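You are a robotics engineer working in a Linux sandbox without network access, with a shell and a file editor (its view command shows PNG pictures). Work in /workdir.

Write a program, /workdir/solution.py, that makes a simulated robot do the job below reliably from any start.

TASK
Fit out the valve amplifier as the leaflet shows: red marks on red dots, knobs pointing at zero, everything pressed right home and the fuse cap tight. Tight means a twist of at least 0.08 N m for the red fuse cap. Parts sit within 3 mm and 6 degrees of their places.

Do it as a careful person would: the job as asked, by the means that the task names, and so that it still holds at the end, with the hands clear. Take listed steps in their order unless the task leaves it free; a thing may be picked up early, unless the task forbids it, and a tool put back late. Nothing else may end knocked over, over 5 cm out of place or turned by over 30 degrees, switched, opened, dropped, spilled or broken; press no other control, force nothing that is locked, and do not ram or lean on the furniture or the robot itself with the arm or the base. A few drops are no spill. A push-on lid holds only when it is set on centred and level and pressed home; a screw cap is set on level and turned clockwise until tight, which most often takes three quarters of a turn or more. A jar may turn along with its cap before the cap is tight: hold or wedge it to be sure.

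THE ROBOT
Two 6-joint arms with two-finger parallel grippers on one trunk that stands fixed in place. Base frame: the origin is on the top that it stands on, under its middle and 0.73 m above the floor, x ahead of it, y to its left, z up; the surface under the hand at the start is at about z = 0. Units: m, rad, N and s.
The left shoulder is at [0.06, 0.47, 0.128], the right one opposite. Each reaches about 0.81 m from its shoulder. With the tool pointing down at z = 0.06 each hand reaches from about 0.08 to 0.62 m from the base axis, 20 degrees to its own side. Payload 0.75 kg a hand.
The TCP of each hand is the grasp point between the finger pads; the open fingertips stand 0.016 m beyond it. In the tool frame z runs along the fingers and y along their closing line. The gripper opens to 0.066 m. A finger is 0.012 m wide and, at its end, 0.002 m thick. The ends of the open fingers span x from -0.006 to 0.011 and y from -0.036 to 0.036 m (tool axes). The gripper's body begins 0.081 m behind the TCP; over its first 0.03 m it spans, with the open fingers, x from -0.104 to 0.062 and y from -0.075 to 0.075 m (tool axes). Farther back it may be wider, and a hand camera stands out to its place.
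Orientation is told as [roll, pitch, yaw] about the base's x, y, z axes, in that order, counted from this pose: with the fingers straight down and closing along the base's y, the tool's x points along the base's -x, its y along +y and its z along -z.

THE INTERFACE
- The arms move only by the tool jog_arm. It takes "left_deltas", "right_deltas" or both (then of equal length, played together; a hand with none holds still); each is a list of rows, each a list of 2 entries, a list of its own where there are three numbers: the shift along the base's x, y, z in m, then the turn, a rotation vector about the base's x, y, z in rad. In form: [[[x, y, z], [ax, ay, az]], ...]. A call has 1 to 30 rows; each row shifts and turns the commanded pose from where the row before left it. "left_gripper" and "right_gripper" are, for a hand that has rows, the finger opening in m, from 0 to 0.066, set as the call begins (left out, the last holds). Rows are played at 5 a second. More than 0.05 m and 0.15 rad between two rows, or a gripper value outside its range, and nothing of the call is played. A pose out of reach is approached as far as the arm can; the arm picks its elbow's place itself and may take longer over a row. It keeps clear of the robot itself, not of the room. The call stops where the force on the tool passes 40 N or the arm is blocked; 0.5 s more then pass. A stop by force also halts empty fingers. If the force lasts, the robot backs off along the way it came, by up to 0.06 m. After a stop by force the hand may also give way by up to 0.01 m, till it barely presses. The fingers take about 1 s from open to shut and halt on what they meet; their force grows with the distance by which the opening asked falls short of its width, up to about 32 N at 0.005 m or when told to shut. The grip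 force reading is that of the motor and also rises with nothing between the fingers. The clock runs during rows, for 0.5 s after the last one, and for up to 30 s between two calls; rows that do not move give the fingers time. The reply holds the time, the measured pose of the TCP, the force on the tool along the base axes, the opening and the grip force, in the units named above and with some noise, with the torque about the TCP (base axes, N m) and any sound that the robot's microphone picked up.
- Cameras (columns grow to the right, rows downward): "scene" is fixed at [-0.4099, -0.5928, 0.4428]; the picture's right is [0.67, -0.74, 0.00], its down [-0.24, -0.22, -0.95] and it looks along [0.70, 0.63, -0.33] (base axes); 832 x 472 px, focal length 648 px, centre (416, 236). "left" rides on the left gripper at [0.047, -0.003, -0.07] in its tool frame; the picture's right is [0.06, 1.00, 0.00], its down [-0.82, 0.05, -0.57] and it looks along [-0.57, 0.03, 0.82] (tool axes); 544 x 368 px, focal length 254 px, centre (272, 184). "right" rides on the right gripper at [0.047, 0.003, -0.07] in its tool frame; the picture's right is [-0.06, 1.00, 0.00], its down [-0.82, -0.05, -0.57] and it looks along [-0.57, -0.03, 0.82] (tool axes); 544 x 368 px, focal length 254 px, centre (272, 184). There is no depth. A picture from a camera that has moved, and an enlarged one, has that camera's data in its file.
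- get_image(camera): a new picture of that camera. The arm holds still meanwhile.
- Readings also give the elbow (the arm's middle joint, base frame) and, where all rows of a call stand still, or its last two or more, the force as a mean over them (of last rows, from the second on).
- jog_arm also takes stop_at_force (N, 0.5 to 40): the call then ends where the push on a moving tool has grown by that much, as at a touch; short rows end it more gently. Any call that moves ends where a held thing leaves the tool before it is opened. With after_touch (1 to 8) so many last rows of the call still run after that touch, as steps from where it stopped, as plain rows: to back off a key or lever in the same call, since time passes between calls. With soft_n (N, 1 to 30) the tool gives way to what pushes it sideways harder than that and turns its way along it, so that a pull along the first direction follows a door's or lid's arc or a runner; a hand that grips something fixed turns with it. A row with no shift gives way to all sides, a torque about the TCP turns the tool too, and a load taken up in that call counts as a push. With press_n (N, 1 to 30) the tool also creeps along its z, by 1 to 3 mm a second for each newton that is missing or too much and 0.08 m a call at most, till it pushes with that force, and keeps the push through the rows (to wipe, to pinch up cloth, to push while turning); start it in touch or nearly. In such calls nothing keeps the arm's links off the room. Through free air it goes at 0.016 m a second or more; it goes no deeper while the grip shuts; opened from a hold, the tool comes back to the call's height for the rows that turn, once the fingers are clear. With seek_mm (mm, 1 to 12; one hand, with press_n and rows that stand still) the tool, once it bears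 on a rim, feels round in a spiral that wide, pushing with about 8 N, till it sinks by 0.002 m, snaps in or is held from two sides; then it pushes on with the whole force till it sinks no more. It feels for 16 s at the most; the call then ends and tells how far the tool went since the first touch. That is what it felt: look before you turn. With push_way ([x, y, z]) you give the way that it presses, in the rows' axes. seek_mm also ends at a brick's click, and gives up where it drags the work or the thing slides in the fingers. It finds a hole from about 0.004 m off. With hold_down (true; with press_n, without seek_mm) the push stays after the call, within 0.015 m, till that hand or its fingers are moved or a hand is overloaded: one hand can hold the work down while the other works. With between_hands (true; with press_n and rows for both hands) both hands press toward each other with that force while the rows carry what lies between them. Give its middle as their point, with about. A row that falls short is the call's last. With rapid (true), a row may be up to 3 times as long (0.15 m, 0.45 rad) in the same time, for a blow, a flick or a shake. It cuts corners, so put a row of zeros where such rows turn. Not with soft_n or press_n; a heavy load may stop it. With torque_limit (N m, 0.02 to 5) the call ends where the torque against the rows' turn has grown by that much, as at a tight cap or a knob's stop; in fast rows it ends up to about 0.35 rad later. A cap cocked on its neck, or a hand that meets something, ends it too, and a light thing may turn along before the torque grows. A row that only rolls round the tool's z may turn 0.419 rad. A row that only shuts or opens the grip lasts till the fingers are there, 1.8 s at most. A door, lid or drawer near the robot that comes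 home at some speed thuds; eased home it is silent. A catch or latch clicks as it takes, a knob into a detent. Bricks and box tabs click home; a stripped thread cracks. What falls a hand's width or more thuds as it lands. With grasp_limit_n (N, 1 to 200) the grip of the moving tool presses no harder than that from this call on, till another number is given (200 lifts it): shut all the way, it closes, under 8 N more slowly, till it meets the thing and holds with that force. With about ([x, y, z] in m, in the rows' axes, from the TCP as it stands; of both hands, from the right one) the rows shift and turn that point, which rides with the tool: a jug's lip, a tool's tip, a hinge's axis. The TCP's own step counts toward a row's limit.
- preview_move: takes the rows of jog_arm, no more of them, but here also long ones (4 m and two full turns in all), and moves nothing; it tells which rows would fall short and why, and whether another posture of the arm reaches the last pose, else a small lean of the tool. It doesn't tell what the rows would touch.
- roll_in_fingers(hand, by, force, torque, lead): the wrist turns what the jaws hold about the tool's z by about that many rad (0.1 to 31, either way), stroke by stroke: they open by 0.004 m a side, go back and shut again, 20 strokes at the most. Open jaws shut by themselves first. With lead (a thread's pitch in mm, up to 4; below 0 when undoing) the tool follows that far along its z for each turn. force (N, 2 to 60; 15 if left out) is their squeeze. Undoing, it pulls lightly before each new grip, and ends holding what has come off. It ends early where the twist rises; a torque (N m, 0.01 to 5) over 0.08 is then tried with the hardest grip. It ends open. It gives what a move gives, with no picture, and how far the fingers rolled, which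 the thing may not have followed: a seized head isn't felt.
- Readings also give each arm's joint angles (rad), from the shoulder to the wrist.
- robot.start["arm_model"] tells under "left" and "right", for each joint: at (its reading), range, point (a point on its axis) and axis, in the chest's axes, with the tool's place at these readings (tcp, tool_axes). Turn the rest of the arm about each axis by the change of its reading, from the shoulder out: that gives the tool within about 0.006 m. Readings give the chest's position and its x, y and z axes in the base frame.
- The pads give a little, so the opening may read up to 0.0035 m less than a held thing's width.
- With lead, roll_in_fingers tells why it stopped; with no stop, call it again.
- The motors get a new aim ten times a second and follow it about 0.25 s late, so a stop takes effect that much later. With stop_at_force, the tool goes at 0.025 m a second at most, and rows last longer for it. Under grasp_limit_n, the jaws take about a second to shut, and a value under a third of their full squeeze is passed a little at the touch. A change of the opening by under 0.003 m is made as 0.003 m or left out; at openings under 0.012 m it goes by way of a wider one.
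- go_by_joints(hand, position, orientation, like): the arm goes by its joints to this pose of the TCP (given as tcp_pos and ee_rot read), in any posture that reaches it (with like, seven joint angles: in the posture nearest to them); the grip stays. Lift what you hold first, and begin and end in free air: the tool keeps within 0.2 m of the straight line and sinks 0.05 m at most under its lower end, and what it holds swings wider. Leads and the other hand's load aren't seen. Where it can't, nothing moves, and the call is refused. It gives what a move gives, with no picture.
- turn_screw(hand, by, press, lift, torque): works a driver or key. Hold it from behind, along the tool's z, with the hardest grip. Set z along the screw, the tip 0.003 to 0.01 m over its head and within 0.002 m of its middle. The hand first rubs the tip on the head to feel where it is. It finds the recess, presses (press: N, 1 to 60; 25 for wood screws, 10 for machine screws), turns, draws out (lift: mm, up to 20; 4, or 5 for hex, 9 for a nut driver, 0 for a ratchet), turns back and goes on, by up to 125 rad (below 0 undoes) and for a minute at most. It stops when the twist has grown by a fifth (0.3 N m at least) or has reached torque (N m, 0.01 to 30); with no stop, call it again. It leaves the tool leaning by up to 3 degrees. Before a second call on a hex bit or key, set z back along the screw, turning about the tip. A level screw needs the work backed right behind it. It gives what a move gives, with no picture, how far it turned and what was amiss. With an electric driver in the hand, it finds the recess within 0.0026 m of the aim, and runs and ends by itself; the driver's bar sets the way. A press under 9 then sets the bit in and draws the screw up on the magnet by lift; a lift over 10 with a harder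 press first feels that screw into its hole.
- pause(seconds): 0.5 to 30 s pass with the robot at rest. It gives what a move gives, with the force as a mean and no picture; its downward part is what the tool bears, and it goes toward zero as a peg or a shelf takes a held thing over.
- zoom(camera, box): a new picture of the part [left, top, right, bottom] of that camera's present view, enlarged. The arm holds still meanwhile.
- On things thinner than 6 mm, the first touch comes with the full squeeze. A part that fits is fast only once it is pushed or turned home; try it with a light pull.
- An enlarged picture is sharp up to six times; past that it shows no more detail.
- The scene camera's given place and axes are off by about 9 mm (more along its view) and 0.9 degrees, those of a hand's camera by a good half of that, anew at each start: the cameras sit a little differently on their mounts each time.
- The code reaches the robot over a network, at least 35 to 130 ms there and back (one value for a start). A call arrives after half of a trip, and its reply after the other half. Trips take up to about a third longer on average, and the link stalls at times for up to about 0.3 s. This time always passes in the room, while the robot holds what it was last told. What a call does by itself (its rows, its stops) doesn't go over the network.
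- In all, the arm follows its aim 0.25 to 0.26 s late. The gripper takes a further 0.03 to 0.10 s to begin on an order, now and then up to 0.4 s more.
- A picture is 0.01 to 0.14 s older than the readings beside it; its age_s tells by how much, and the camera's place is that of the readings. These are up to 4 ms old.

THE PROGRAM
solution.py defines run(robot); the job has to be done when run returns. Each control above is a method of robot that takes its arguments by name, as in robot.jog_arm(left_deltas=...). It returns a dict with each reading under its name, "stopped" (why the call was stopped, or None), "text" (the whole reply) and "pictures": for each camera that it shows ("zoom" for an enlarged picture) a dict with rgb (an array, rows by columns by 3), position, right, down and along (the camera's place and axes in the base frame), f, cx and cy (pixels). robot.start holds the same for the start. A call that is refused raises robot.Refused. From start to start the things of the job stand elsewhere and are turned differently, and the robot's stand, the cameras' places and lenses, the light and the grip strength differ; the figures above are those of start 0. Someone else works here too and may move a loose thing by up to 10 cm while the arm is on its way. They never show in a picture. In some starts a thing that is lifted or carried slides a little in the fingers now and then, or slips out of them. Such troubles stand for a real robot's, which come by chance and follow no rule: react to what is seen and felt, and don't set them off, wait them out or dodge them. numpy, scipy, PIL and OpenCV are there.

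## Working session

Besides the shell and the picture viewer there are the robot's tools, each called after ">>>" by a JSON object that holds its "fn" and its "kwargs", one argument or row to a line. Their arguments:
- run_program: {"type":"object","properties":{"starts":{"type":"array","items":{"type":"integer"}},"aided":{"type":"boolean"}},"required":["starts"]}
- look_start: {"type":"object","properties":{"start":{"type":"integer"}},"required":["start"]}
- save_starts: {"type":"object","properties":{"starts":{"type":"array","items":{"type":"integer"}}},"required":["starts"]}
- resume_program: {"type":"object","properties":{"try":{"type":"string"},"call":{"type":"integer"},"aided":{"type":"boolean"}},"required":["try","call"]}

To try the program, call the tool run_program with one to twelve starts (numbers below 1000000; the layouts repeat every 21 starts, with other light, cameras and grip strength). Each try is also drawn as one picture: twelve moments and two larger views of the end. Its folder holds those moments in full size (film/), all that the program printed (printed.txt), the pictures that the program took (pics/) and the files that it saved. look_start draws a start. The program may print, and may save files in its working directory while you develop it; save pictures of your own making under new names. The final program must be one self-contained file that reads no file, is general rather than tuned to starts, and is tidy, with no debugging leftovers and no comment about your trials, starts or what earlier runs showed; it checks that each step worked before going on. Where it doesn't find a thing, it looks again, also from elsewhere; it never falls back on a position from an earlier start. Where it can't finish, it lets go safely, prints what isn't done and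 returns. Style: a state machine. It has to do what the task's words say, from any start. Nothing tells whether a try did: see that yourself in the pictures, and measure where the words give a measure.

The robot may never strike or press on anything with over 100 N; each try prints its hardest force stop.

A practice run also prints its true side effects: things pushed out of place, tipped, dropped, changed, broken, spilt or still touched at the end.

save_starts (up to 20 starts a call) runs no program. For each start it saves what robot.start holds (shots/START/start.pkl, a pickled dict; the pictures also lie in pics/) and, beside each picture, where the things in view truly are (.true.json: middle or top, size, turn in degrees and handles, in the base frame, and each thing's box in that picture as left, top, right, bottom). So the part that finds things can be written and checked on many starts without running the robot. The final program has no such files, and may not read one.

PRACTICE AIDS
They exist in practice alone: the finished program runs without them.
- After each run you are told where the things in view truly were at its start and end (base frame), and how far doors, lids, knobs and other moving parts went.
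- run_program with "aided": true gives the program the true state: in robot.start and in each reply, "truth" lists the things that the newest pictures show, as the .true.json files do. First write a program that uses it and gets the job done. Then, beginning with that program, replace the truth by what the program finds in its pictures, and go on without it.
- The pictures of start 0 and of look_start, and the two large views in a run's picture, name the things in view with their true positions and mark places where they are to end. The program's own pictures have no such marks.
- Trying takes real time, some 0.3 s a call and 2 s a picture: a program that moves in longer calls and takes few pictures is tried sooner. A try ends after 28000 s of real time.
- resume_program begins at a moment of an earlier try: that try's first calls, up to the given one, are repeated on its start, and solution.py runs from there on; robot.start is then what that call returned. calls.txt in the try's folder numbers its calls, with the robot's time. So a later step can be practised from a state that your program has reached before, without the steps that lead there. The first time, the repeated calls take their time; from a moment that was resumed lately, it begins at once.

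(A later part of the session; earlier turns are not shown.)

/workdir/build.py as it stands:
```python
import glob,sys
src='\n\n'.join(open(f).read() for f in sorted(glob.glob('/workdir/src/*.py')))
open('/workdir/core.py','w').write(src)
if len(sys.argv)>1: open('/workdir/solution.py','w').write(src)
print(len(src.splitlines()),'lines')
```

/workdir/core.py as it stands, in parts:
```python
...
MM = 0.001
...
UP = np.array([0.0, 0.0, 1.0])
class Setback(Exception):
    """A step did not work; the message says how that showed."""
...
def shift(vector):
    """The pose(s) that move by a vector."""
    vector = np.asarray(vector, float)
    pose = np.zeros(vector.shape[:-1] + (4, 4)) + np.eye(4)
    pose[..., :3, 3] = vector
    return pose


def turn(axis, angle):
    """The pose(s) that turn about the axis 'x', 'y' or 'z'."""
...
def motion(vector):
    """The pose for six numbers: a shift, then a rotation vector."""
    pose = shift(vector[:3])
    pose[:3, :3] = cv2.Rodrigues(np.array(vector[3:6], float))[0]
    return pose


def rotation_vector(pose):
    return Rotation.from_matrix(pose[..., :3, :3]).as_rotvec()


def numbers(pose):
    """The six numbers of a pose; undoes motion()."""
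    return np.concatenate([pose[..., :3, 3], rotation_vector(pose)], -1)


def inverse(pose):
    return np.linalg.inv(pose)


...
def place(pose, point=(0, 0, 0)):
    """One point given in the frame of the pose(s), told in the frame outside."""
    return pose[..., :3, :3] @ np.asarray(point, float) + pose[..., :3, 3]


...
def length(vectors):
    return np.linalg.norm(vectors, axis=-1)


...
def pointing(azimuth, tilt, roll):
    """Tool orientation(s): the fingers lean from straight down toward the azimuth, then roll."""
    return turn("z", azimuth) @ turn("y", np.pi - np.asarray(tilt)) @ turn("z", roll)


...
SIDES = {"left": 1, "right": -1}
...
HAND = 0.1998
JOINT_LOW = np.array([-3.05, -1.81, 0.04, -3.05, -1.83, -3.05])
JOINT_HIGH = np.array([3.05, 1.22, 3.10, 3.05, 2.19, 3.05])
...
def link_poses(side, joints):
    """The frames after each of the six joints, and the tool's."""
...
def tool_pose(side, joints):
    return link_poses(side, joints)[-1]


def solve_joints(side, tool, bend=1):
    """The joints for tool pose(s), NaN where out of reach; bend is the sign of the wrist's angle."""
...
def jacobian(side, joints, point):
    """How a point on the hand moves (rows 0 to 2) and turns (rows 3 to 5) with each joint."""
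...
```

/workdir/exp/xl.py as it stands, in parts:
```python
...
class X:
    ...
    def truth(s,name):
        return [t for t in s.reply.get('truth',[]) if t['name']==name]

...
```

```bash
cd /workdir
cat > src/30_arm.py <<'EOF'
# ------------------------------------------------------------------------------------------------
# One arm with its gripper and camera. The joints are soft and stick, so every move leads the
# motors' aim by the sag and the friction, and exact moves are corrected on the readings.
# ------------------------------------------------------------------------------------------------

WIDE_OPEN = 0.066
STICKING = np.array([4.0, 9.0, 7.5, 3.0, 3.5, 5.0]) * 1e-3
SAG_PER_LEVER = np.array([[0, 25, 0, 0, 0, 0], [0, 32, 37, 0, 0, 0], [0, 0, 0, 88, 60, 0]]) * 1e-3
ROW_SHIFT, ROW_TURN, ROWS_PER_CALL = 0.046, 0.138, 30
STILL_ROW = [[0.0, 0.0, 0.0], [0.0, 0.0, 0.0]]


def camera_pose(picture):
    left, _, right = np.linalg.svd(np.array([picture[key] for key in ("right", "down", "along")]).T)
    pose = shift(picture["position"])
    pose[:3, :3] = left @ right
    return pose


class Link:
    """The robot's controls, with the newest readings."""

    def __init__(self, robot):
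        self.robot = robot
        self.readings = robot.start

    def call(self, control, **arguments):
        try:
            reply = getattr(self.robot, control)(**arguments)
        except self.robot.Refused as refusal:
            raise Setback(f"{control} was refused: {refusal}") from refusal
        if "left_tcp_pos" in reply:
            self.readings = reply
        return reply


class Arm:
    def __init__(self, link, name):
        self.link, self.name, self.side = link, name, SIDES[name]
        self.offsets = np.zeros(6)
        self.lead = np.zeros(6)
        self.gap = WIDE_OPEN
        picture = link.robot.start["pictures"][name]
        self.mount = inverse(self.read_pose()) @ camera_pose(picture)
        self.size = np.array(picture["rgb"].shape[1::-1])
        self.focal = picture["f"]

    # Readings

    def reading(self, key):
        return np.array(self.link.readings[f"{self.name}_{key}"], float)

    def read_pose(self):
        pose = shift(self.reading("tcp_pos"))
        pose[:3, :3] = Rotation.from_euler("xyz", self.reading("ee_rot")).as_matrix()
        return pose @ turn("y", np.pi)

    def read_joints(self):
        """The motors' angles; the tool's pose gives them with more digits than their own reading."""
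        rough = self.reading("joint angles")[[0, 1, 3, 4, 5, 6]] * [-self.side, 1, 1, -self.side, 1, -self.side]
        fine = solve_joints(self.side, self.read_pose(), 1 if rough[4] >= 0 else -1)
        return fine if np.all(np.abs(fine - rough) < 0.01) else rough

    @property
    def joints(self):
        return self.read_joints() + self.offsets

    @property
    def tool(self):
        return tool_pose(self.side, self.joints)

    @property
    def opening(self):
        return float(self.reading("opening"))

    # Reach

    def solve(self, tools, bend=1, margin=0.04):
        """The joints for tool pose(s), NaN where out of reach or near a stop or a singularity."""
        joints = solve_joints(self.side, tools, bend)
        return np.where(self.allows(joints, margin)[..., None], joints, np.nan)

    def allows(self, joints, margin=0.04):
        motors = joints - self.offsets
        within = (motors > JOINT_LOW + margin) & (motors < JOINT_HIGH - margin)
        return (within.all(-1) & (motors[..., 2] > 0.45) & (motors[..., 4] > 0.1 + margin)
                & (np.abs(motors[..., 0]) < 2.4))

    # Motion

    def sag(self, joints):
        frames = link_poses(self.side, joints)
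        masses = place(frames[2]), place(frames[3]), place(frames[5], UP * HAND / 2)
        return -sum(per_lever * jacobian(self.side, joints, point)[..., 2, :]
                    for per_lever, point in zip(SAG_PER_LEVER, masses))

    def aim_for(self, joints, lead):
        return tool_pose(self.side, joints - self.offsets - self.sag(joints) + lead)

    def plan_rows(self, path, pace):
        """Rows that run through the joint path, easing in and out, and the aim's lead at their end."""
        path = np.vstack([self.joints, path])
        steps = np.maximum(1, np.ceil(np.abs(np.diff(path, axis=0)).max(1) / 0.02)).astype(int)
        dense = np.vstack([np.linspace(a, b, n, endpoint=False) for a, b, n in zip(path, path[1:], steps)]
                          + [path[-1]])
        leads = [self.lead]
        for step in np.diff(dense, axis=0):
            leads.append(np.clip(leads[-1] + 4 * step, -STICKING, STICKING))
        aims = self.aim_for(dense, np.array(leads))
        effort = np.maximum(length(np.diff(place(aims), axis=0)) / ROW_SHIFT,
                            length(rotation_vector(aims[1:] @ inverse(aims[:-1]))) / ROW_TURN)
        effort = np.maximum(effort, np.abs(np.diff(dense, axis=0)).max(1) / 0.25)
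        progress = np.concatenate([[0], np.cumsum(effort + 1e-9)])
        speeds = np.ones(int(progress[-1] / pace + 2.0))
        speeds[[0, -1]] = 0.5
        marks = np.concatenate([[0], np.cumsum(speeds)]) * progress[-1] / speeds.sum()
        table = np.hstack([dense, leads])
        samples = np.array([np.interp(marks, progress, column) for column in table.T]).T
        return self.rows_through(self.aim_for(samples[:, :6], samples[:, 6:])), leads[-1]

    @staticmethod
    def rows_through(aims):
        shifts = np.diff(place(aims), axis=0)
        turns = rotation_vector(aims[1:] @ inverse(aims[:-1]))
        return [[a.tolist(), b.tolist()] for a, b in zip(shifts, turns)]

    def jog(self, rows, gap=None, **options):
        if gap is not None:
            self.gap = float(np.clip(gap, 0, WIDE_OPEN))
            options[f"{self.name}_gripper"] = self.gap
        return self.link.call("jog_arm", **{f"{self.name}_deltas": rows}, **options)

    def can_follow(self, path):
        """Whether the robot's own check lets the whole path through."""
        rows, _ = self.plan_rows(path, 1.0)
        merged = []
        for chunk in np.array_split(np.array(rows), min(len(rows), ROWS_PER_CALL)):
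            swing = np.eye(4)
            for vector in chunk[:, 1]:
                swing = motion([0, 0, 0, *vector]) @ swing
            merged.append([chunk[:, 0].sum(0).tolist(), rotation_vector(swing).tolist()])
        reply = self.link.call("preview_move", **{f"{self.name}_deltas": merged})
        return "fall short" not in reply["text"]

    def follow(self, path, pace=1.0, gap=None):
        """Runs through a joint path; a stop or a row that falls short is a setback."""
        rows, self.lead = self.plan_rows(path, pace)
        for first in range(0, len(rows), ROWS_PER_CALL):
            reply = self.jog(rows[first:first + ROWS_PER_CALL], gap)
            if reply["stopped"] or "out of reach" in reply["text"]:
                self.lead = np.zeros(6)
                raise Setback(f"the {self.name} arm was held up: {reply['stopped'] or 'out of reach'}")
        self.lead = np.clip(self.lead + np.reshape(path, (-1, 6))[-1] - self.joints, -STICKING, STICKING)

    def settle(self, goal, point=(0, 0, 0), tolerance=0.6 * MM, tries=6):
        """Corrects until a point of the tool's frame is within tolerance of where the goal joints put it."""
        target = tool_pose(self.side, goal)
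        stuck = np.zeros(6)
        for _ in range(tries):
            miss = numbers(shift(-np.asarray(point)) @ inverse(target) @ self.tool @ shift(point))
            if length(miss[:3]) < tolerance and length(miss[3:]) < 12 * tolerance:
                return
            before = self.joints
            error = goal - before
            sway = length(jacobian(self.side, goal, place(target, point))[:3].T) + 0.1
            active = np.abs(error) * sway > 0.35 * tolerance
            lead = np.where(active, np.sign(error) * STICKING * (0.7 + 0.3 * stuck), self.lead)
            step = np.where(active, error, 0) + lead - self.lead
            aims = self.aim_for(before, np.array([self.lead, self.lead + step / 2, self.lead + step]))
            self.jog(self.rows_through(aims))
            went = self.joints - before
            self.lead = np.clip(self.lead + step - went, -STICKING, STICKING)
            stuck = np.where(active & (went * np.sign(error) < 0.3 * np.abs(error)), stuck + 1, 0)

    def set_gap(self, gap, **options):
        return self.jog([STILL_ROW] * 2, gap, **options)
EOF
python3 build.py
cat > exp/dev.py <<'EOF'
import sys; sys.path[:0]=['/workdir']
import numpy as np, pickle, time, builtins
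np.set_printoptions(precision=2,suppress=True,linewidth=200)
_f=None
def P(*a):
    global _f
    if _f is None: _f=open('log.txt','w')
    builtins.print(*a,file=_f,flush=True)
def slim(r): return {k:v for k,v in r.items() if k not in('pictures','arm_model')}
class Spy:
    """wraps the robot: logs all calls, keeps truth"""
    def __init__(s,robot): s.r=robot; s.start=robot.start; s.Refused=robot.Refused; s.calls=[]; s.truth={}; s.note(robot.start); s.hook=None
    def note(s,r):
        by={}
        for t in r.get('truth') or []: by.setdefault(t['name'],[]).append(t)
        s.truth.update(by); s.fresh=by
    def __getattr__(s,name):
        f=getattr(s.r,name)
        def g(**k):
            r=f(**k); s.calls.append((name,k,slim(r))); s.note(r)
            if s.hook: s.hook(name,k,r)
            return r
        return g
    def save(s): pickle.dump(s.calls,open('calls.pkl','wb'))
EOF
cat > solution.py <<'EOF'
import sys; sys.path[:0]=['/workdir','/workdir/exp']
from core import *
from dev import *
def run(robot):
    robot=Spy(robot); link=Link(robot); rng=np.random.default_rng(int(robot.start['left_tcp_pos'][0]*1e4))
    arms=[Arm(link,n) for n in SIDES]
    for a in arms: a.follow([np.array([-0.15*a.side,-0.6,1.9,0,1.7,0])])
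    for a in arms:
        n=0
        while n<4:
            T=shift([rng.uniform(0.25,0.4),a.side*rng.uniform(0,0.15),0.25])@pointing(-a.side*rng.uniform(0,1.5),rng.uniform(0,0.8),rng.uniform(-2,2))
            u=a.solve(T)
            if np.isnan(u[0]) or np.isnan(a.solve(shift([0,0,-0.05])@T)[0]): continue
            n+=1; a.follow([u])
            for k in range(4):
                def hook(name,kw,r):
                    uu=a.read_joints(); P('   ',(uu-u)*1000,'mm %.2f'%(1000*length(place(a.tool)-place(T))))
                P(a.name,k,(a.joints-u)*1000,'lead',a.lead*1000,'mm %.2f'%(1000*length(place(a.tool)-place(T))))
                robot.hook=hook; a.settle(u,tries=8); robot.hook=None
                if k==3: break
                T=shift([[0.002,-0.001,0],[0,0,-0.03],[0,0,-0.01]][k])@T; u=a.solve(T); a.follow([u],pace=0.3)
        a.follow([np.array([-0.15*a.side,-0.6,1.9,0,1.7,0])])
    robot.save()
EOF
```

```text
359 lines
```

>>> {"fn": "run_program", "kwargs": {
  "starts": [3],
  "aided": true
}}

```text
start 3: the program ran to its end; ended at 278 s after 234 calls; force stops 0; side effects: none; picture: runs/009_start3/film.png
truly, at the start (base frame, m): amplifier chassis middle [0.361, 0.006, 0.048], turned -85.0 degrees; small valve middle [0.163, 0.281, 0.015], turned -21.0 degrees; small valve middle [0.219, 0.139, 0.015], turned 9.0 degrees; large valve middle [0.338, 0.237, 0.059], turned -105.0 degrees; blue can capacitor middle [0.433, 0.294, 0.017], turned 26.0 degrees; red fuse cap middle [0.199, -0.287, 0.011], turned 103.0 degrees; large cream knob middle [0.037, 0.081, 0.01], turned 114.0 degrees; small cream knob middle [0.2, 0.023, 0.01], turned 140.0 degrees; valve guard middle [0.34, -0.283, 0.032], turned -70.0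 degrees; beech valve block middle [0.305, 0.27, 0.011], turned -90.0 degrees; beech fuse block middle [0.179, -0.133, 0.008], turned -87.0 degrees; leaflet middle [0.582, 0.029, 0.133], turned -91.0 degrees; green dotted key middle [0.365, -0.398, 0.009], turned -89.0 degrees
truly, at the end (base frame, m): amplifier chassis middle [0.361, 0.006, 0.048], turned -85.0 degrees; small valve middle [0.163, 0.281, 0.015], turned -21.0 degrees; small valve middle [0.219, 0.139, 0.015], turned 9.0 degrees; large valve middle [0.338, 0.237, 0.059], turned -105.0 degrees; blue can capacitor middle [0.433, 0.294, 0.017], turned 26.0 degrees; red fuse cap middle [0.199, -0.287, 0.011], turned 103.0 degrees; large cream knob middle [0.037, 0.081, 0.01], turned 114.0 degrees; small cream knob middle [0.2, 0.023, 0.01], turned 140.0 degrees; valve guard middle [0.34, -0.283, 0.032], turned -70.0 degrees; black key middle [0.22, -0.445, 0.015], turned -89.0 degrees; black key middle [0.22, -0.5, 0.015], turned -92.0 degrees; purple dotted key middle [0.365, -0.452, 0.009], turned -90.0 degrees; black key middle [0.22, -0.555, 0.015], turned -86.0 degrees; green dotted key middle [0.365, -0.398, 0.009], turned -89.0 degrees; orange dotted key middle [0.365, -0.506, 0.009], turned -91.0 degrees; blue dotted key middle [0.365, -0.56, 0.009], turned -89.0 degrees
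```

```bash
cd /workdir; cut -c1-150 runs/009_start3/log.txt | head -90
```

```text
left 0 [-0.69 -5.1  10.92 -3.8  -0.7   2.82] lead [-3.31  9.   -7.5   0.8   3.5  -5.  ] mm 1.81
    [-0.69 -5.1  10.92 -3.8  -0.7   2.82] mm 1.81
    [  0.6   20.17 -41.38  -1.99  22.19  -2.69] mm 1.62
    [  1.25  13.67 -11.99  -0.84  -3.33  -0.94] mm 4.88
    [  1.09   7.59  12.26  -0.98 -10.34  -1.16] mm 7.66
    [ 1.24  0.53 11.36 -2.08  0.28 -1.71] mm 3.72
    [-1.69 -6.06  8.93  0.15 -2.73 -1.54] mm 1.39
    [-1.93 -4.63  4.27  6.68 -7.85 -0.96] mm 1.48
    [ 0.42 -5.74 -5.98 -3.86  9.12 -1.25] mm 5.07
left 1 [-2.8   1.14 -6.7   3.65  7.52 -3.46] lead [ 4.    7.86 -0.8  -3.   -3.5   5.  ] mm 1.67
    [-2.8   1.14 -6.7   3.65  7.52 -3.46] mm 1.67
    [  1.91   1.5  -14.11  -3.82  12.21  -2.92] mm 3.34
    [ 1.84 -3.4   2.94 -2.37 -8.31  1.27] mm 1.59
    [  1.48  -1.45   4.37  -1.85 -10.79   1.16] mm 1.72
    [ 1.44 -0.87  5.1   1.4   4.11  3.84] mm 1.99
    [ -2.76   7.51 -12.53  -0.29   5.25   2.05] mm 1.74
    [-2.52  2.66 -5.16 -4.71  1.35  2.59] mm 2.25
    [-2.44  3.09 -5.83 -0.21 -1.5   2.64] mm 1.72
left 2 [  1.16  17.86 -13.59   2.79   3.5   -2.34] lead [-4.   -9.    7.5   0.21 -3.5   5.  ] mm 6.01
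    [  1.16  17.86 -13.59   2.79   3.5   -2.34] mm 6.01
    [-0.39  4.91 -0.83  2.75  3.71 -1.9 ] mm 2.43
left 3 [ 0.31  2.82 -6.77 -9.51  4.09  3.32] lead [ 3.69 -9.    7.5   3.   -3.5   1.68] mm 1.85
    [ 0.31  2.82 -6.77 -9.51  4.09  3.32] mm 1.85
    [  0.77  -8.17  16.85  -2.97 -13.83   3.66] mm 0.76
    [ 0.25 -7.47 14.82  0.28  0.45  0.21] mm 2.83
    [ 0.59 -7.64  4.95 -0.02 -1.58  0.74] mm 2.71
    [ 0.21 -6.27  1.04  0.96 -1.71  0.61] mm 3.03
    [ 0.08  8.24 -2.82  0.12  2.41  1.97] mm 3.55
    [-0.03  9.88 -8.97 -2.56  5.97  1.26] mm 2.69
    [-0.47  4.24  4.34 -1.83 -9.77  0.46] mm 3.84
left 0 [  2.51   2.59 -14.31  -3.47  17.71   4.11] lead [-4.   -9.    7.5   3.   -3.5   0.89] mm 2.89
    [  2.51   2.59 -14.31  -3.47  17.71   4.11] mm 2.89
    [ 0.29  2.32 -0.79 -2.41 -4.99  5.43] mm 1.38
    [-0.63 -0.18  0.94  0.09 -5.34  3.96] mm 0.85
    [-0.35 -0.61  0.93 -1.29  3.14 -4.42] mm 0.96
    [-0.94 -1.07 -0.02  4.64 -4.84 -5.78] mm 1.30
    [ 1.49 -1.58  0.93 -5.36 -3.99  8.06] mm 0.75
    [0.48 1.92 0.28 0.1  5.02 7.  ] mm 1.60
    [-0.22  2.02 -0.08  3.08  5.56 -1.63] mm 1.57
left 1 [ 2.4  -0.96  0.1  -5.09  3.3   2.1 ] lead [ 1.6   7.37 -7.5   3.    0.2   2.9 ] mm 0.79
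    [ 2.4  -0.96  0.1  -5.09  3.3   2.1 ] mm 0.79
    [ 1.93 -0.46 -2.2  -1.25 -5.03  3.16] mm 2.01
    [ 1.03  0.02 -0.11  4.66  0.18  3.39] mm 1.28
left 2 [-0.38 -3.31  1.8   7.47 -2.33 -2.32] lead [-0.88  9.    5.7  -3.   -1.17 -2.68] mm 1.54
    [-0.38 -3.31  1.8   7.47 -2.33 -2.32] mm 1.54
    [-0.14  3.67 -0.44  4.17  4.79 -2.08] mm 1.97
    [ 1.06  3.48 -0.81 -0.36  1.92 -0.68] mm 1.47
    [ 0.06  3.36 -0.03 -8.9   0.97  5.31] mm 2.24
    [-0.56 -2.13  1.04  6.54 -3.87 -6.  ] mm 1.31
    [-1.   -3.42  1.58  6.73  0.14 -7.75] mm 1.37
    [  0.96  -3.33   1.52 -10.28   0.15   7.73] mm 1.62
    [ 0.32  2.42  1.28  2.15 -4.75  5.18] mm 1.43
left 3 [-1.53 -2.03 -3.51  3.17  1.25 -4.71] lead [-2.47 -2.37  7.5  -0.17 -3.5  -0.29] mm 2.24
    [-1.53 -2.03 -3.51  3.17  1.25 -4.71] mm 2.24
    [-1.78 -0.27 -3.99 -2.51 -0.79 -3.99] mm 2.32
    [-0.29 -1.06  3.35 -2.18  2.61  7.18] mm 1.75
    [ 0.84 -1.24  3.53  1.99  4.65  5.77] mm 2.22
    [-1.33  3.91  0.7   2.59 -1.72 -6.86] mm 1.88
    [-1.23  4.1  -0.3  -0.89  3.25 -4.71] mm 2.11
    [ 1.05  2.71 -3.51 -4.4   2.11  6.38] mm 0.64
    [ 1.17 -0.44 -2.56  0.17 -6.69  7.14] mm 2.51
left 0 [ -0.42 -12.19  14.56   2.89  -5.73  -2.78] lead [-3.58  9.   -7.5   0.11  3.5  -2.22] mm 2.93
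    [ -0.42 -12.19  14.56   2.89  -5.73  -2.78] mm 2.93
    [-1.42  2.08 -5.67  5.53  6.24 -5.25] mm 0.98
    [-0.19  4.38 -9.9  -5.4   7.62  4.23] mm 1.33
    [ 0.1   4.41 -9.86  1.61  4.99  1.22] mm 1.56
    [-0.72  3.9  -2.07 -1.92  1.19 -0.34] mm 1.68
    [-0.39 -6.14  5.86 -2.94 -9.   -0.75] mm 1.64
    [-0.43 -4.35  3.41  3.66  4.14  0.65] mm 2.10
    [-0.04 -3.99  3.15 -0.74 -4.11  0.25] mm 1.13
left 1 [ 0.76 -1.7  13.69  4.46 -3.89 -2.19] lead [-4.    9.   -7.5  -1.46  3.5   5.  ] mm 4.10
    [ 0.76 -1.7  13.69  4.46 -3.89 -2.19] mm 4.10
    [ 0.36  4.78 -4.23 -2.31  6.03  0.37] mm 1.41
    [-0.47  4.93 -4.78  1.61  4.93 -1.08] mm 1.08
    [-0.48  3.98 -3.57  1.18  5.26  3.34] mm 1.00
    [ 0.46  2.76 -2.17  0.06 -3.39  2.22] mm 1.35
    [-1.43  1.9  -1.43  2.45 -0.29 -1.92] mm 0.69
    [-0.57  2.07 -3.66 -3.59  6.15  1.41] mm 1.00
    [-0.98 -0.88 -0.41 -3.79 -4.76  1.21] mm 1.72
left 2 [ 0.03  1.07 -1.85  2.58  1.14 -2.36] lead [ 3.97 -9.    7.5   0.42 -3.5  -2.64] mm 0.58
left 3 [-0.45 -2.54  1.54  3.27 -1.54 -2.  ] lead [ 4.   -6.46  5.96 -0.55 -1.96 -3.  ] mm 1.07
    [-0.45 -2.54  1.54  3.27 -1.54 -2.  ] mm 1.07
    [ 0.01 -2.39  4.69  1.16 -8.69 -6.79] mm 0.58
    [ 1.07 -2.66  4.56 -3.34  1.88 -2.96] mm 1.61
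    [ 1.09 -2.65  3.28 -0.06  0.87  3.45] mm 1.20
    [-1.56  2.76 -5.63  3.62  2.25  1.26] mm 1.18
    [-0.24  2.03 -4.74 -2.88  0.59  2.14] mm 1.25
    [ 0.29  1.09 -1.89  4.62 -3.58 -2.23] mm 1.56
    [ 0.59  1.07 -1.11  2.4   4.75 -1.44] mm 1.08
left 0 [ 0.83  5.82  0.27 -4.65 -1.68  9.69] lead [ 3.17 -9.    7.23  1.65 -1.82 -5.  ] mm 3.07
```

```bash
cd /workdir
cat > solution.py <<'EOF'
import sys; sys.path[:0]=['/workdir','/workdir/exp']
from core import *
from dev import *
def e_of(T): return Rotation.from_matrix((T@turn('y',np.pi))[:3,:3]).as_euler('xyz').tolist()
def run(robot):
    robot=Spy(robot); link=Link(robot)
    arms=[Arm(link,n) for n in SIDES]
    for a in arms: a.follow([np.array([-0.15*a.side,-0.6,1.9,0,1.7,0])])
    a=arms[0]; u=np.array([-0.8,0.2,1.3,0.3,1.2,0.2]); T=tool_pose(1,u)
    link.call('go_by_joints',hand='left',position=place(T).tolist(),orientation=e_of(T))
    def step(d,n=1,still=0):
        nonlocal u
        v=u+d; r=a.jog(a.rows_through(tool_pose(1,np.linspace(u,v,n+1)))+[STILL_ROW]*still); u=v
        P(np.round((u-u0)*1000,1),np.round((a.read_joints()-r0)*1000,1),r['left_tcp_pos'],r['left_ee_rot'],r['t'])
    u0=u.copy(); r0=a.read_joints(); P((r0-u0)*1000)
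    for j in (1,2,4):
        P('joint',j)
        for s in(1,-1):
            for k in range(9): step(np.eye(6)[j]*s*0.004)
    P('still'); 
    for k in range(3): step(np.zeros(6),still=4)
    P('all')
    for s in(1,-1):
        for k in range(10): step(np.array([1,1,-1,1,1,1])*s*0.003,n=2)
    robot.save()
EOF
```

```text
(no output)
```

>>> {"fn": "run_program", "kwargs": {
  "starts": [3],
  "aided": true
}}

```text
start 3: the program ran to its end; ended at 77 s after 80 calls; force stops 0; side effects: none; picture: runs/010_start3/film.png
truly, at the start (base frame, m): amplifier chassis middle [0.361, 0.006, 0.048], turned -85.0 degrees; small valve middle [0.163, 0.281, 0.015], turned -21.0 degrees; small valve middle [0.219, 0.139, 0.015], turned 9.0 degrees; large valve middle [0.338, 0.237, 0.059], turned -105.0 degrees; blue can capacitor middle [0.433, 0.294, 0.017], turned 26.0 degrees; red fuse cap middle [0.199, -0.287, 0.011], turned 103.0 degrees; large cream knob middle [0.037, 0.081, 0.01], turned 114.0 degrees; small cream knob middle [0.2, 0.023, 0.01], turned 140.0 degrees; valve guard middle [0.34, -0.283, 0.032], turned -70.0 degrees; beech valve block middle [0.305, 0.27, 0.011], turned -90.0 degrees; beech fuse block middle [0.179, -0.133, 0.008], turned -87.0 degrees; leaflet middle [0.582, 0.029, 0.133], turned -91.0 degrees; green dotted key middle [0.365, -0.398, 0.009], turned -89.0 degrees
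truly, at the end (base frame, m): amplifier chassis middle [0.361, 0.006, 0.048], turned -85.0 degrees; small valve middle [0.163, 0.281, 0.015], turned -21.0 degrees; small valve middle [0.219, 0.139, 0.015], turned 9.0 degrees; large valve middle [0.338, 0.237, 0.059], turned -105.0 degrees; blue can capacitor middle [0.433, 0.294, 0.017], turned 26.0 degrees; red fuse cap middle [0.199, -0.287, 0.011], turned 103.0 degrees; large cream knob middle [0.037, 0.081, 0.01], turned 114.0 degrees; small cream knob middle [0.2, 0.023, 0.01], turned 140.0 degrees; valve guard middle [0.34, -0.283, 0.032], turned -70.0 degrees; leaflet middle [0.582, 0.029, 0.133], turned -91.0 degrees; black key middle [0.22, -0.445, 0.015], turned -89.0 degrees; black key middle [0.22, -0.5, 0.015], turned -92.0 degrees; purple dotted key middle [0.365, -0.452, 0.009], turned -90.0 degrees; beech valve block middle [0.305, 0.27, 0.011], turned -90.0 degrees; black key middle [0.22, -0.555, 0.015], turned -86.0 degrees; green dotted key middle [0.365, -0.398, 0.009], turned -89.0 degrees
```

```bash
cd /workdir; cut -c1-150 runs/010_start3/log.txt | tr -s ' '
```

```text
[ 0.51 6.91 20.02 -3.22 7.54 -7.19]
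joint 1
[0. 4. 0. 0. 0. 0.] [-0.7 1.5 -1.1 3. -5.2 -1.5] [0.4476, 0.1498, 0.2474] [0.393, -0.327, -1.107] 7.2
[0. 8. 0. 0. 0. 0.] [-0.3 8. -2. 0. -8. 4.2] [0.4483, 0.1485, 0.2446] [0.391, -0.323, -1.112] 8.0
[ 0. 12. 0. 0. 0. 0.] [-0.2 9.6 -2.2 -1.6 -7.2 5.3] [0.4482, 0.1483, 0.2437] [0.389, -0.321, -1.112] 8.8
[ 0. 16. 0. 0. 0. 0.] [-0.4 15.6 -3.2 -1. -7.3 5.5] [0.4488, 0.1477, 0.2411] [0.388, -0.316, -1.112] 9.7
[ 0. 20. 0. 0. 0. 0.] [-0.4 17.1 -3.6 -0.9 -8.3 5.1] [0.4491, 0.1474, 0.2406] [0.388, -0.316, -1.112] 10.5
[ 0. 24. 0. 0. 0. 0.] [-0.6 21.1 -4.7 0.1 -6.6 3.5] [0.4494, 0.1472, 0.2389] [0.387, -0.312, -1.11] 11.3
[ 0. 28. 0. 0. 0. 0.] [-1. 26.7 -4.1 0.5 -9.5 2.5] [0.45, 0.1463, 0.2361] [0.386, -0.309, -1.11] 12.2
[ 0. 32. 0. 0. 0. 0.] [-0.4 32.6 -4.3 0.1 -8.4 4.2] [0.4505, 0.1462, 0.2331] [0.384, -0.302, -1.11] 13.0
[ 0. 36. 0. 0. 0. 0.] [-0. 38.3 -4.5 -0.9 -4.8 3.7] [0.4505, 0.1463, 0.23] [0.38, -0.294, -1.107] 13.8
[ 0. 32. 0. 0. 0. 0.] [-0.5 37.6 -7.8 -1.1 -0.8 4.5] [0.4502, 0.1463, 0.2313] [0.38, -0.294, -1.107] 14.7
[ 0. 28. 0. 0. 0. 0.] [ -0.7 39.1 -10.6 -1.9 -3.3 6.5] [0.4508, 0.1453, 0.2317] [0.381, -0.297, -1.11] 15.5
[ 0. 24. 0. 0. 0. 0.] [ -0.8 39.4 -11. -1.9 -3.2 6.4] [0.4508, 0.1452, 0.2317] [0.381, -0.297, -1.11] 16.3
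[ 0. 20. 0. 0. 0. 0.] [-0.6 38.3 -9.8 -1.5 -1.5 7.2] [0.4505, 0.1458, 0.2317] [0.381, -0.295, -1.11] 17.1
[ 0. 16. 0. 0. 0. 0.] [ -0.1 38.5 -10.6 -3.2 -2.7 7.7] [0.4507, 0.1455, 0.2319] [0.38, -0.297, -1.11] 17.9
[ 0. 12. 0. 0. 0. 0.] [ -0.2 35.4 -11. -1.5 -7.1 7. ] [0.4512, 0.1452, 0.234] [0.384, -0.304, -1.112] 18.8
[0. 8. 0. 0. 0. 0.] [ -0. 31.4 -10. -2.6 -7. 7.3] [0.4507, 0.1456, 0.2356] [0.384, -0.307, -1.112] 19.6
[0. 4. 0. 0. 0. 0.] [ 0. 31.4 -10.8 -2. -0.9 7.4] [0.4502, 0.1465, 0.2355] [0.383, -0.302, -1.11] 20.4
[0. 0. 0. 0. 0. 0.] [ -0.2 23.3 -11. -1.8 -0.5 8.5] [0.4495, 0.1471, 0.2396] [0.386, -0.309, -1.112] 21.3
joint 2
[0. 0. 4. 0. 0. 0.] [ 0. 21.9 -10.9 -0.7 -5. 8.6] [0.4501, 0.1468, 0.2407] [0.389, -0.314, -1.114] 22.1
[0. 0. 8. 0. 0. 0.] [ 0.5 22. -7.8 -2.2 -7.4 7.9] [0.45, 0.1468, 0.2396] [0.387, -0.314, -1.113] 22.9
[ 0. 0. 12. 0. 0. 0.] [ 0. 20.6 -4.1 -1. -2.7 8.1] [0.4489, 0.148, 0.2386] [0.386, -0.307, -1.112] 23.8
[ 0. 0. 16. 0. 0. 0.] [ 0.1 20.1 -3.1 -1.4 -5.1 7.4] [0.449, 0.1478, 0.2386] [0.386, -0.309, -1.112] 24.6
[ 0. 0. 20. 0. 0. 0.] [ -0.3 19.8 5.8 -0.5 -11. 7.3] [0.4486, 0.148, 0.2359] [0.386, -0.306, -1.114] 25.4
[ 0. 0. 24. 0. 0. 0.] [-0.1 21.3 4.1 -0.7 -4.5 8.1] [0.4482, 0.1487, 0.2353] [0.384, -0.3, -1.112] 26.2
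[ 0. 0. 28. 0. 0. 0.] [-0.8 20.1 10.7 0.6 -7.6 6.2] [0.4476, 0.149, 0.2337] [0.384, -0.298, -1.112] 27.1
[ 0. 0. 32. 0. 0. 0.] [-0.2 19.3 13.3 -0.2 -5.7 5.9] [0.4471, 0.1498, 0.233] [0.382, -0.295, -1.11] 27.9
[ 0. 0. 36. 0. 0. 0.] [ 0.5 19.8 20.6 -1.3 -6.4 7.4] [0.4464, 0.1507, 0.23] [0.379, -0.288, -1.11] 28.7
[ 0. 0. 32. 0. 0. 0.] [ 0. 18.9 21.3 0.1 -2.8 5.9] [0.4459, 0.1514, 0.23] [0.379, -0.285, -1.108] 29.6
[ 0. 0. 28. 0. 0. 0.] [-0.1 19.4 19.6 0.4 0.2 6.8] [0.4458, 0.1516, 0.2302] [0.379, -0.283, -1.108] 30.4
[ 0. 0. 24. 0. 0. 0.] [ 0.2 19.3 10.8 0.1 1.9 6.9] [0.4467, 0.1508, 0.2334] [0.381, -0.29, -1.108] 31.2
[ 0. 0. 20. 0. 0. 0.] [ 0.3 18.8 10.4 -0.4 0.8 6.7] [0.4468, 0.1506, 0.2338] [0.381, -0.292, -1.108] 32.0
[ 0. 0. 16. 0. 0. 0.] [-0. 19.4 8.8 -0. -5.3 7.9] [0.4477, 0.1494, 0.2346] [0.384, -0.298, -1.112] 32.9
[ 0. 0. 12. 0. 0. 0.] [-0. 18.7 7. 0.7 -1.4 7. ] [0.4475, 0.1499, 0.2354] [0.384, -0.297, -1.11] 33.7
[0. 0. 8. 0. 0. 0.] [-0.1 18.7 6.6 2.1 -6.7 6.4] [0.4483, 0.1492, 0.236] [0.387, -0.302, -1.112] 34.5
[0. 0. 4. 0. 0. 0.] [-0.1 18.2 5.9 1.9 -5.6 6.7] [0.4482, 0.1493, 0.2364] [0.387, -0.302, -1.112] 35.4
[0. 0. 0. 0. 0. 0.] [-0.1 17.9 1.8 3.7 -3.9 4.4] [0.4487, 0.1493, 0.2381] [0.389, -0.305, -1.11] 36.2
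joint 4
[0. 0. 0. 0. 4. 0.] [ 0.4 18.1 0.5 2.2 -5.4 6.7] [0.449, 0.1489, 0.2385] [0.389, -0.307, -1.112] 37.0
[0. 0. 0. 0. 8. 0.] [-0.1 17.9 0. 3.5 -2.2 5. ] [0.4487, 0.1493, 0.2386] [0.389, -0.305, -1.11] 37.8
[ 0. 0. 0. 0. 12. 0.] [ 0.1 17.2 -2.5 3.8 6.1 6.1] [0.4481, 0.1504, 0.2393] [0.388, -0.3, -1.108] 38.7
[ 0. 0. 0. 0. 16. 0.] [ 0.1 17.2 -3.2 3.7 6.7 6.3] [0.4481, 0.1504, 0.2395] [0.388, -0.3, -1.108] 39.5
[ 0. 0. 0. 0. 20. 0.] [-0.4 17.9 -5.8 3.7 14.6 5.6] [0.4474, 0.151, 0.2396] [0.386, -0.295, -1.105] 40.3
[ 0. 0. 0. 0. 24. 0.] [-0.3 17.3 -5.3 3.3 20.2 5.9] [0.4466, 0.1519, 0.2393] [0.384, -0.29, -1.103] 41.2
[ 0. 0. 0. 0. 28. 0.] [-0.2 16.5 -5.2 3.2 20.8 6.3] [0.4465, 0.1521, 0.2396] [0.384, -0.29, -1.103] 42.0
[ 0. 0. 0. 0. 32. 0.] [-0.9 16.5 -5.9 5. 28.5 3.9] [0.4457, 0.1531, 0.2394] [0.383, -0.284, -1.099] 42.8
[ 0. 0. 0. 0. 36. 0.] [ 0.4 15.3 -5. 1.5 29.9 6.7] [0.4453, 0.1536, 0.2394] [0.38, -0.283, -1.099] 43.6
[ 0. 0. 0. 0. 32. 0.] [ 0.4 15.3 -5.7 1.5 30.6 6.9] [0.4453, 0.1536, 0.2396] [0.38, -0.283, -1.099] 44.5
[ 0. 0. 0. 0. 28. 0.] [ 0.2 15.9 -7.4 2.8 29.2 6.7] [0.4458, 0.1532, 0.2401] [0.382, -0.285, -1.1] 45.4
[ 0. 0. 0. 0. 24. 0.] [ 0.1 15.6 -8.5 1. 26.9 9.2] [0.4459, 0.1525, 0.2407] [0.382, -0.288, -1.103] 46.3
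[ 0. 0. 0. 0. 20. 0.] [ 0.1 16.7 -11.3 0.8 28.6 9.7] [0.4461, 0.1523, 0.2411] [0.382, -0.288, -1.103] 47.1
[ 0. 0. 0. 0. 16. 0.] [-0.3 15.3 -9.8 3.2 11.2 7. ] [0.448, 0.1502, 0.2426] [0.389, -0.304, -1.108] 47.9
[ 0. 0. 0. 0. 12. 0.] [ -0.3 15.3 -10.5 3.1 11.8 7.2] [0.448, 0.1502, 0.2428] [0.389, -0.304, -1.108] 48.8
[0. 0. 0. 0. 8. 0.] [ 0.3 14.4 -10.1 2. 4.2 9.1] [0.4488, 0.1493, 0.2436] [0.391, -0.311, -1.112] 49.6
[0. 0. 0. 0. 4. 0.] [ -0.6 14.6 -10.5 5.2 4.9 5.5] [0.4489, 0.1494, 0.2438] [0.393, -0.311, -1.11] 50.4
[0. 0. 0. 0. 0. 0.] [ 0.3 14.6 -10.8 3.1 -3.4 6.7] [0.4499, 0.1482, 0.2444] [0.394, -0.319, -1.113] 51.2
still
[0. 0. 0. 0. 0. 0.] [ -0.7 14.7 -11. 5.6 -3.3 4.9] [0.4499, 0.1481, 0.2446] [0.396, -0.319, -1.113] 52.9
[0. 0. 0. 0. 0. 0.] [ -0.9 14.4 -11.4 5.6 -2.7 4.9] [0.4498, 0.1481, 0.2448] [0.396, -0.319, -1.113] 54.5
[0. 0. 0. 0. 0. 0.] [-0.7 13.2 -9.6 5.1 -5.1 4.4] [0.4498, 0.1481, 0.2449] [0.396, -0.321, -1.113] 56.1
all
[ 3. 3. -3. 3. 3. 3.] [ -0.4 14.6 -12.2 3.1 1.4 6.7] [0.4493, 0.1485, 0.2446] [0.393, -0.316, -1.112] 57.1
[ 6. 6. -6. 6. 6. 6.] [ 4. 13.5 -12. 5.4 4.8 11.9] [0.4505, 0.1511, 0.2449] [0.396, -0.311, -1.112] 58.2
[ 9. 9. -9. 9. 9. 9.] [ 7.3 14.1 -12.6 5.4 4.4 18.2] [0.4517, 0.1522, 0.2449] [0.398, -0.309, -1.115] 59.2
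[ 12. 12. -12. 12. 12. 12.] [ 7.8 14.1 -16.1 9.4 8.4 19. ] [0.4523, 0.1531, 0.2461] [0.402, -0.307, -1.115] 60.3
[ 15. 15. -15. 15. 15. 15.] [ 10.4 14.4 -16. 16.6 7.7 21.6] [0.4541, 0.1549, 0.2464] [0.41, -0.304, -1.117] 61.3
[ 18. 18. -18. 18. 18. 18.] [ 13.1 13.5 -14.9 18.4 6.9 21.6] [0.4551, 0.1563, 0.2466] [0.412, -0.304, -1.115] 62.3
[ 21. 21. -21. 21. 21. 21.] [ 14.4 18.9 -20.3 21.4 12.3 24.4] [0.4563, 0.1569, 0.2457] [0.414, -0.297, -1.115] 63.4
[ 24. 24. -24. 24. 24. 24.] [ 21.6 20.6 -23.5 19.9 13. 32.6] [0.4588, 0.1592, 0.2459] [0.415, -0.295, -1.115] 64.4
[ 27. 27. -27. 27. 27. 27.] [ 23.9 25.7 -28.8 23. 20.1 37.2] [0.4601, 0.1605, 0.245] [0.417, -0.286, -1.115] 65.4
[ 30. 30. -30. 30. 30. 30.] [ 23.6 26. -29.9 32.8 20.6 34.7] [0.4613, 0.1616, 0.2458] [0.426, -0.284, -1.115] 66.5
[ 27. 27. -27. 27. 27. 27.] [ 24.4 29.9 -31.2 31.8 21.3 35.3] [0.4618, 0.1614, 0.2442] [0.424, -0.281, -1.114] 67.5
[ 24. 24. -24. 24. 24. 24.] [ 25. 28.3 -30. 24. 15.8 37.4] [0.4614, 0.1601, 0.2445] [0.419, -0.288, -1.116] 68.5
[ 21. 21. -21. 21. 21. 21.] [ 24.2 29.2 -31.2 25.9 19.2 34.4] [0.4612, 0.1603, 0.2444] [0.419, -0.286, -1.113] 69.6
[ 18. 18. -18. 18. 18. 18.] [ 23.3 29.7 -31.5 21.4 14.5 30.5] [0.461, 0.1586, 0.2443] [0.415, -0.293, -1.111] 70.6
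[ 15. 15. -15. 15. 15. 15.] [ 17.6 28.5 -29.4 18.9 11.9 26.3] [0.4589, 0.156, 0.2442] [0.412, -0.297, -1.113] 71.7
[ 12. 12. -12. 12. 12. 12.] [ 16.2 29.8 -30.4 14.7 8.7 23.5] [0.4585, 0.1542, 0.2439] [0.408, -0.302, -1.112] 72.7
[ 9. 9. -9. 9. 9. 9.] [ 8.7 27.8 -26.1 14.6 6.8 17.3] [0.4557, 0.1516, 0.2434] [0.406, -0.304, -1.114] 73.8
[ 6. 6. -6. 6. 6. 6.] [ 8.2 28.1 -24.1 9.4 5.8 15.9] [0.4548, 0.1508, 0.2423] [0.4, -0.305, -1.112] 74.9
[ 3. 3. -3. 3. 3. 3.] [ 6.9 27.2 -26. 1.5 3.4 16.4] [0.4538, 0.1488, 0.2432] [0.394, -0.312, -1.113] 76.0
[0. 0. 0. 0. 0. 0.] [ 2.3 25.7 -23.4 1.6 1.8 12.2] [0.4521, 0.1472, 0.2431] [0.393, -0.314, -1.114] 77.0
```

```bash
cd /workdir
cat > solution.py <<'EOF'
import sys; sys.path[:0]=['/workdir','/workdir/exp']
from core import *
from dev import *
def e_of(T): return Rotation.from_matrix((T@turn('y',np.pi))[:3,:3]).as_euler('xyz').tolist()
def run(robot):
    robot=Spy(robot); link=Link(robot)
    arms=[Arm(link,n) for n in SIDES]
    for a in arms: a.follow([np.array([-0.15*a.side,-0.6,1.9,0,1.7,0])])
    a=arms[0]; u=np.array([-0.8,0.2,1.3,0.3,1.2,0.2]); T=tool_pose(1,u)
    link.call('go_by_joints',hand='left',position=place(T).tolist(),orientation=e_of(T))
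    u0=u.copy()
    def go(pts,still=0):
        nonlocal u
        r=a.jog(a.rows_through(tool_pose(1,np.array([u]+list(pts))))+[STILL_ROW]*still); u=pts[-1]
        q=np.array(r['left_joint angles'])[[0,1,3,4,5,6]]*[-1,1,1,-1,1,-1]
        P(np.round((a.read_joints()-u)*1000,1),np.round((q-u)*1000,1),np.round(1000*(place(a.read_pose())-place(tool_pose(1,u))),1),r['t'])
    d=np.array([0.016,0.03,-0.03,0.02,0.02,0.02])
    P('repeat')
    for k in range(5): go([u0-d/2,u0-d,u0-d,u0-d*0.6,u0-d*0.3,u0-d*0.1,u0])
    P('shifted')
    for k in range(8):
        u1=u0+(k+1)*0.0015*np.sign(d); go([u1-d/2,u1-d,u1-d,u1-d*0.6,u1-d*0.3,u1-d*0.1,u1])
    P('dither')
    b=STICKING*np.sign(d)
    for k in range(8):
        u1=u0+(k+1)*0.0015*np.sign(d); go([u1+b*s for s in (2.4,2.4,-2,-2,1.6,1.6,-1.3,-1.3,1,1,-0.7,-0.7,0.4,0)])
    P('fast dither')
    for k in range(8):
        u1=u0+(k+1)*0.0015*np.sign(d); go([u1+b*s for s in (3,-3,2.6,-2.3,2,-1.7,1.4,-1.2,1,-0.8,0.5,0)])
    robot.save()
EOF
```

```text
(no output)
```

>>> {"fn": "run_program", "kwargs": {
  "starts": [3]
}}

```text
start 3: the program ran to its end; ended at 84 s after 32 calls; force stops 0; side effects: none; picture: runs/011_start3/film.png
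truly, at the start (base frame, m): amplifier chassis middle [0.361, 0.006, 0.048], turned -85.0 degrees; small valve middle [0.163, 0.281, 0.015], turned -21.0 degrees; small valve middle [0.219, 0.139, 0.015], turned 9.0 degrees; large valve middle [0.338, 0.237, 0.059], turned -105.0 degrees; blue can capacitor middle [0.433, 0.294, 0.017], turned 26.0 degrees; red fuse cap middle [0.199, -0.287, 0.011], turned 103.0 degrees; large cream knob middle [0.037, 0.081, 0.01], turned 114.0 degrees; small cream knob middle [0.2, 0.023, 0.01], turned 140.0 degrees; valve guard middle [0.34, -0.283, 0.032], turned -70.0 degrees; beech valve block middle [0.305, 0.27, 0.011], turned -90.0 degrees; beech fuse block middle [0.179, -0.133, 0.008], turned -87.0 degrees; leaflet middle [0.582, 0.029, 0.133], turned -91.0 degrees; green dotted key middle [0.365, -0.398, 0.009], turned -89.0 degrees
truly, at the end (base frame, m): amplifier chassis middle [0.361, 0.006, 0.048], turned -85.0 degrees; small valve middle [0.163, 0.281, 0.015], turned -21.0 degrees; small valve middle [0.219, 0.139, 0.015], turned 9.0 degrees; large valve middle [0.338, 0.237, 0.059], turned -105.0 degrees; blue can capacitor middle [0.433, 0.294, 0.017], turned 26.0 degrees; red fuse cap middle [0.199, -0.287, 0.011], turned 103.0 degrees; large cream knob middle [0.037, 0.081, 0.01], turned 114.0 degrees; small cream knob middle [0.2, 0.023, 0.01], turned 140.0 degrees; valve guard middle [0.34, -0.283, 0.032], turned -70.0 degrees; leaflet middle [0.582, 0.029, 0.133], turned -91.0 degrees; black key middle [0.22, -0.445, 0.015], turned -89.0 degrees; black key middle [0.22, -0.5, 0.015], turned -92.0 degrees; beech valve block middle [0.305, 0.27, 0.011], turned -90.0 degrees; purple dotted key middle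 [0.365, -0.452, 0.009], turned -90.0 degrees; black key middle [0.22, -0.555, 0.015], turned -86.0 degrees; green dotted key middle [0.365, -0.398, 0.009], turned -89.0 degrees
```

```bash
cd /workdir; cut -c1-150 runs/011_start3/log.txt | tr -s ' '
```

```text
repeat
[-2.5 4.4 23.5 -3.1 -2.6 -4. ] [-1. 6. 21. -5. -1. -1.] [ -3.1 0.5 -11.2] 8.4
[-2.7 4. 23.3 -5.6 -3.4 -3.9] [-3. 4. 23. -3. -3. -5.] [ -3.4 0. -11. ] 10.4
[-3.5 4.7 22.4 -4.1 -0.9 -0.1] [-5. 6. 21. -3. 1. 1.] [ -3.6 0.1 -11.1] 12.4
[-0.9 5.8 21. -5.2 0.5 -1.7] [-1. 8. 18. -7. 3. 1.] [ -2.8 0.9 -11.3] 14.4
[-4.1 5.5 20.1 -1.8 -0.8 -8.7] [-3. 6. 19. -3. 1. -6.] [ -3.2 -0.2 -10.5] 16.5
shifted
[-3.2 3.9 22.9 -2.8 -1.4 -0.1] [-4.5 4.5 22.5 -1.5 -0.5 -0.5] [ -3.4 0.4 -10.7] 18.5
[-1.4 0.4 29.2 -8.3 -9.7 0.4] [-2. 1. 29. -6. -9. -1.] [ -3.6 0.2 -11. ] 20.5
[-1.3 -0.6 29.6 -7.6 -8. 1.2] [-0.5 -0.5 29.5 -7.5 -7.5 1.5] [ -3.8 0.7 -10.8] 22.6
[-1.2 2.5 26.4 -8.8 -3.5 1.6] [-2. 5. 24. -8. 0. 2.] [ -3.8 0.7 -11.5] 24.6
[-2.3 0.2 30.3 -7.3 -8.2 -1.5] [-1.5 1.5 28.5 -7.5 -6.5 0.5] [ -4. 0.4 -11.4] 26.6
[-2.3 4.9 22.6 -8.1 -4.9 0.1] [-3. 6. 21. -7. -3. -0.] [ -3.2 -0.5 -11.2] 28.6
[ -0.6 1.4 31.6 -10.3 -12.6 0.1] [ -1.5 0.5 31.5 -8.5 -13.5 0.5] [ -3.4 0.1 -12.3] 30.7
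[-1.9 2.2 24.6 -9.2 -3.2 1.9] [ -1. 1. 26. -10. -4. 3.] [ -3.9 0.2 -10.7] 32.7
dither
[ 3.7 14.8 15.3 -4.1 -4.1 4.4] [ 4.5 14.5 15.5 -3.5 -4.5 4.5] [ 0.7 0.7 -13.1] 36.1
[ 0.3 14.5 15.9 -1.5 1.5 -2.4] [ 1. 15. 15. -3. 1. -1.] [ -0.8 0.6 -13.5] 39.5
[ 2.3 14. 16.4 -4.8 -1.7 6.8] [ 1.5 15.5 15.5 -4.5 -0.5 6.5] [ -0.3 0.6 -13.4] 43.0
[ 1.9 9.4 25. -3.3 -7.2 2.3] [ 2. 10. 24. -4. -7. 5.] [ -1. 1.3 -13.9] 46.4
[ 3.2 14.4 18.7 -5.3 -4.6 5.4] [ 3.5 14.5 18.5 -5.5 -4.5 5.5] [ 0.1 0.8 -14.3] 49.9
[ 2.9 15.2 12.1 -3.8 -0.1 4.1] [ 2. 16. 13. -4. 1. 4.] [ 0.5 0.7 -12.5] 53.3
[ 1.4 14.1 18.9 -3.4 -8.1 2.1] [ 0.5 16.5 16.5 -3.5 -4.5 2.5] [ 0.1 -0.1 -13.8] 56.7
[ 1.4 10.6 16.1 -4.1 -4.4 3.4] [ 1. 11. 16. -5. -2. 4.] [ -0.4 0.3 -11.3] 60.1
fast dither
[ 1.5 16.4 18.3 -4.1 -7.9 -0.9] [ 0.5 16.5 17.5 -3.5 -5.5 -0.5] [ 0.2 -0.5 -14.8] 63.1
[ 2.6 15.4 17.7 -2.1 -1.7 -0.8] [ 3. 15. 17. -1. 0. -1.] [ 0.1 1.1 -14.4] 66.2
[ 2.3 15.2 17.1 -3.4 0.7 0.3] [ 1.5 15.5 18.5 -2.5 1.5 -0.5] [ -0.4 1.1 -14.4] 69.2
[ 1.2 14.3 17.2 -3.5 1.1 -4.5] [ 2. 12. 20. -4. 0. -4.] [ -0.9 0.9 -14. ] 72.2
[ 1.1 13.6 19.5 -4.1 -5.3 0.5] [ 1.5 14.5 18.5 -3.5 -4.5 1.5] [ -0.5 0.2 -14.1] 75.3
[ 2.9 12.1 22.8 -7.3 -7.4 2.9] [ 2. 13. 23. -7. -8. 2.] [ -0.6 0.7 -14.6] 78.3
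[ 0.5 12.5 22.7 -4.8 -9.4 1.2] [ 0.5 12.5 21.5 -5.5 -9.5 2.5] [ -0.8 -0.3 -14.4] 81.3
[ 0.3 13. 25.3 -3.7 -9.2 -3.8] [ 1. 15. 23. -3. -8. -4.] [ -1. 0.1 -15.6] 84.4
```

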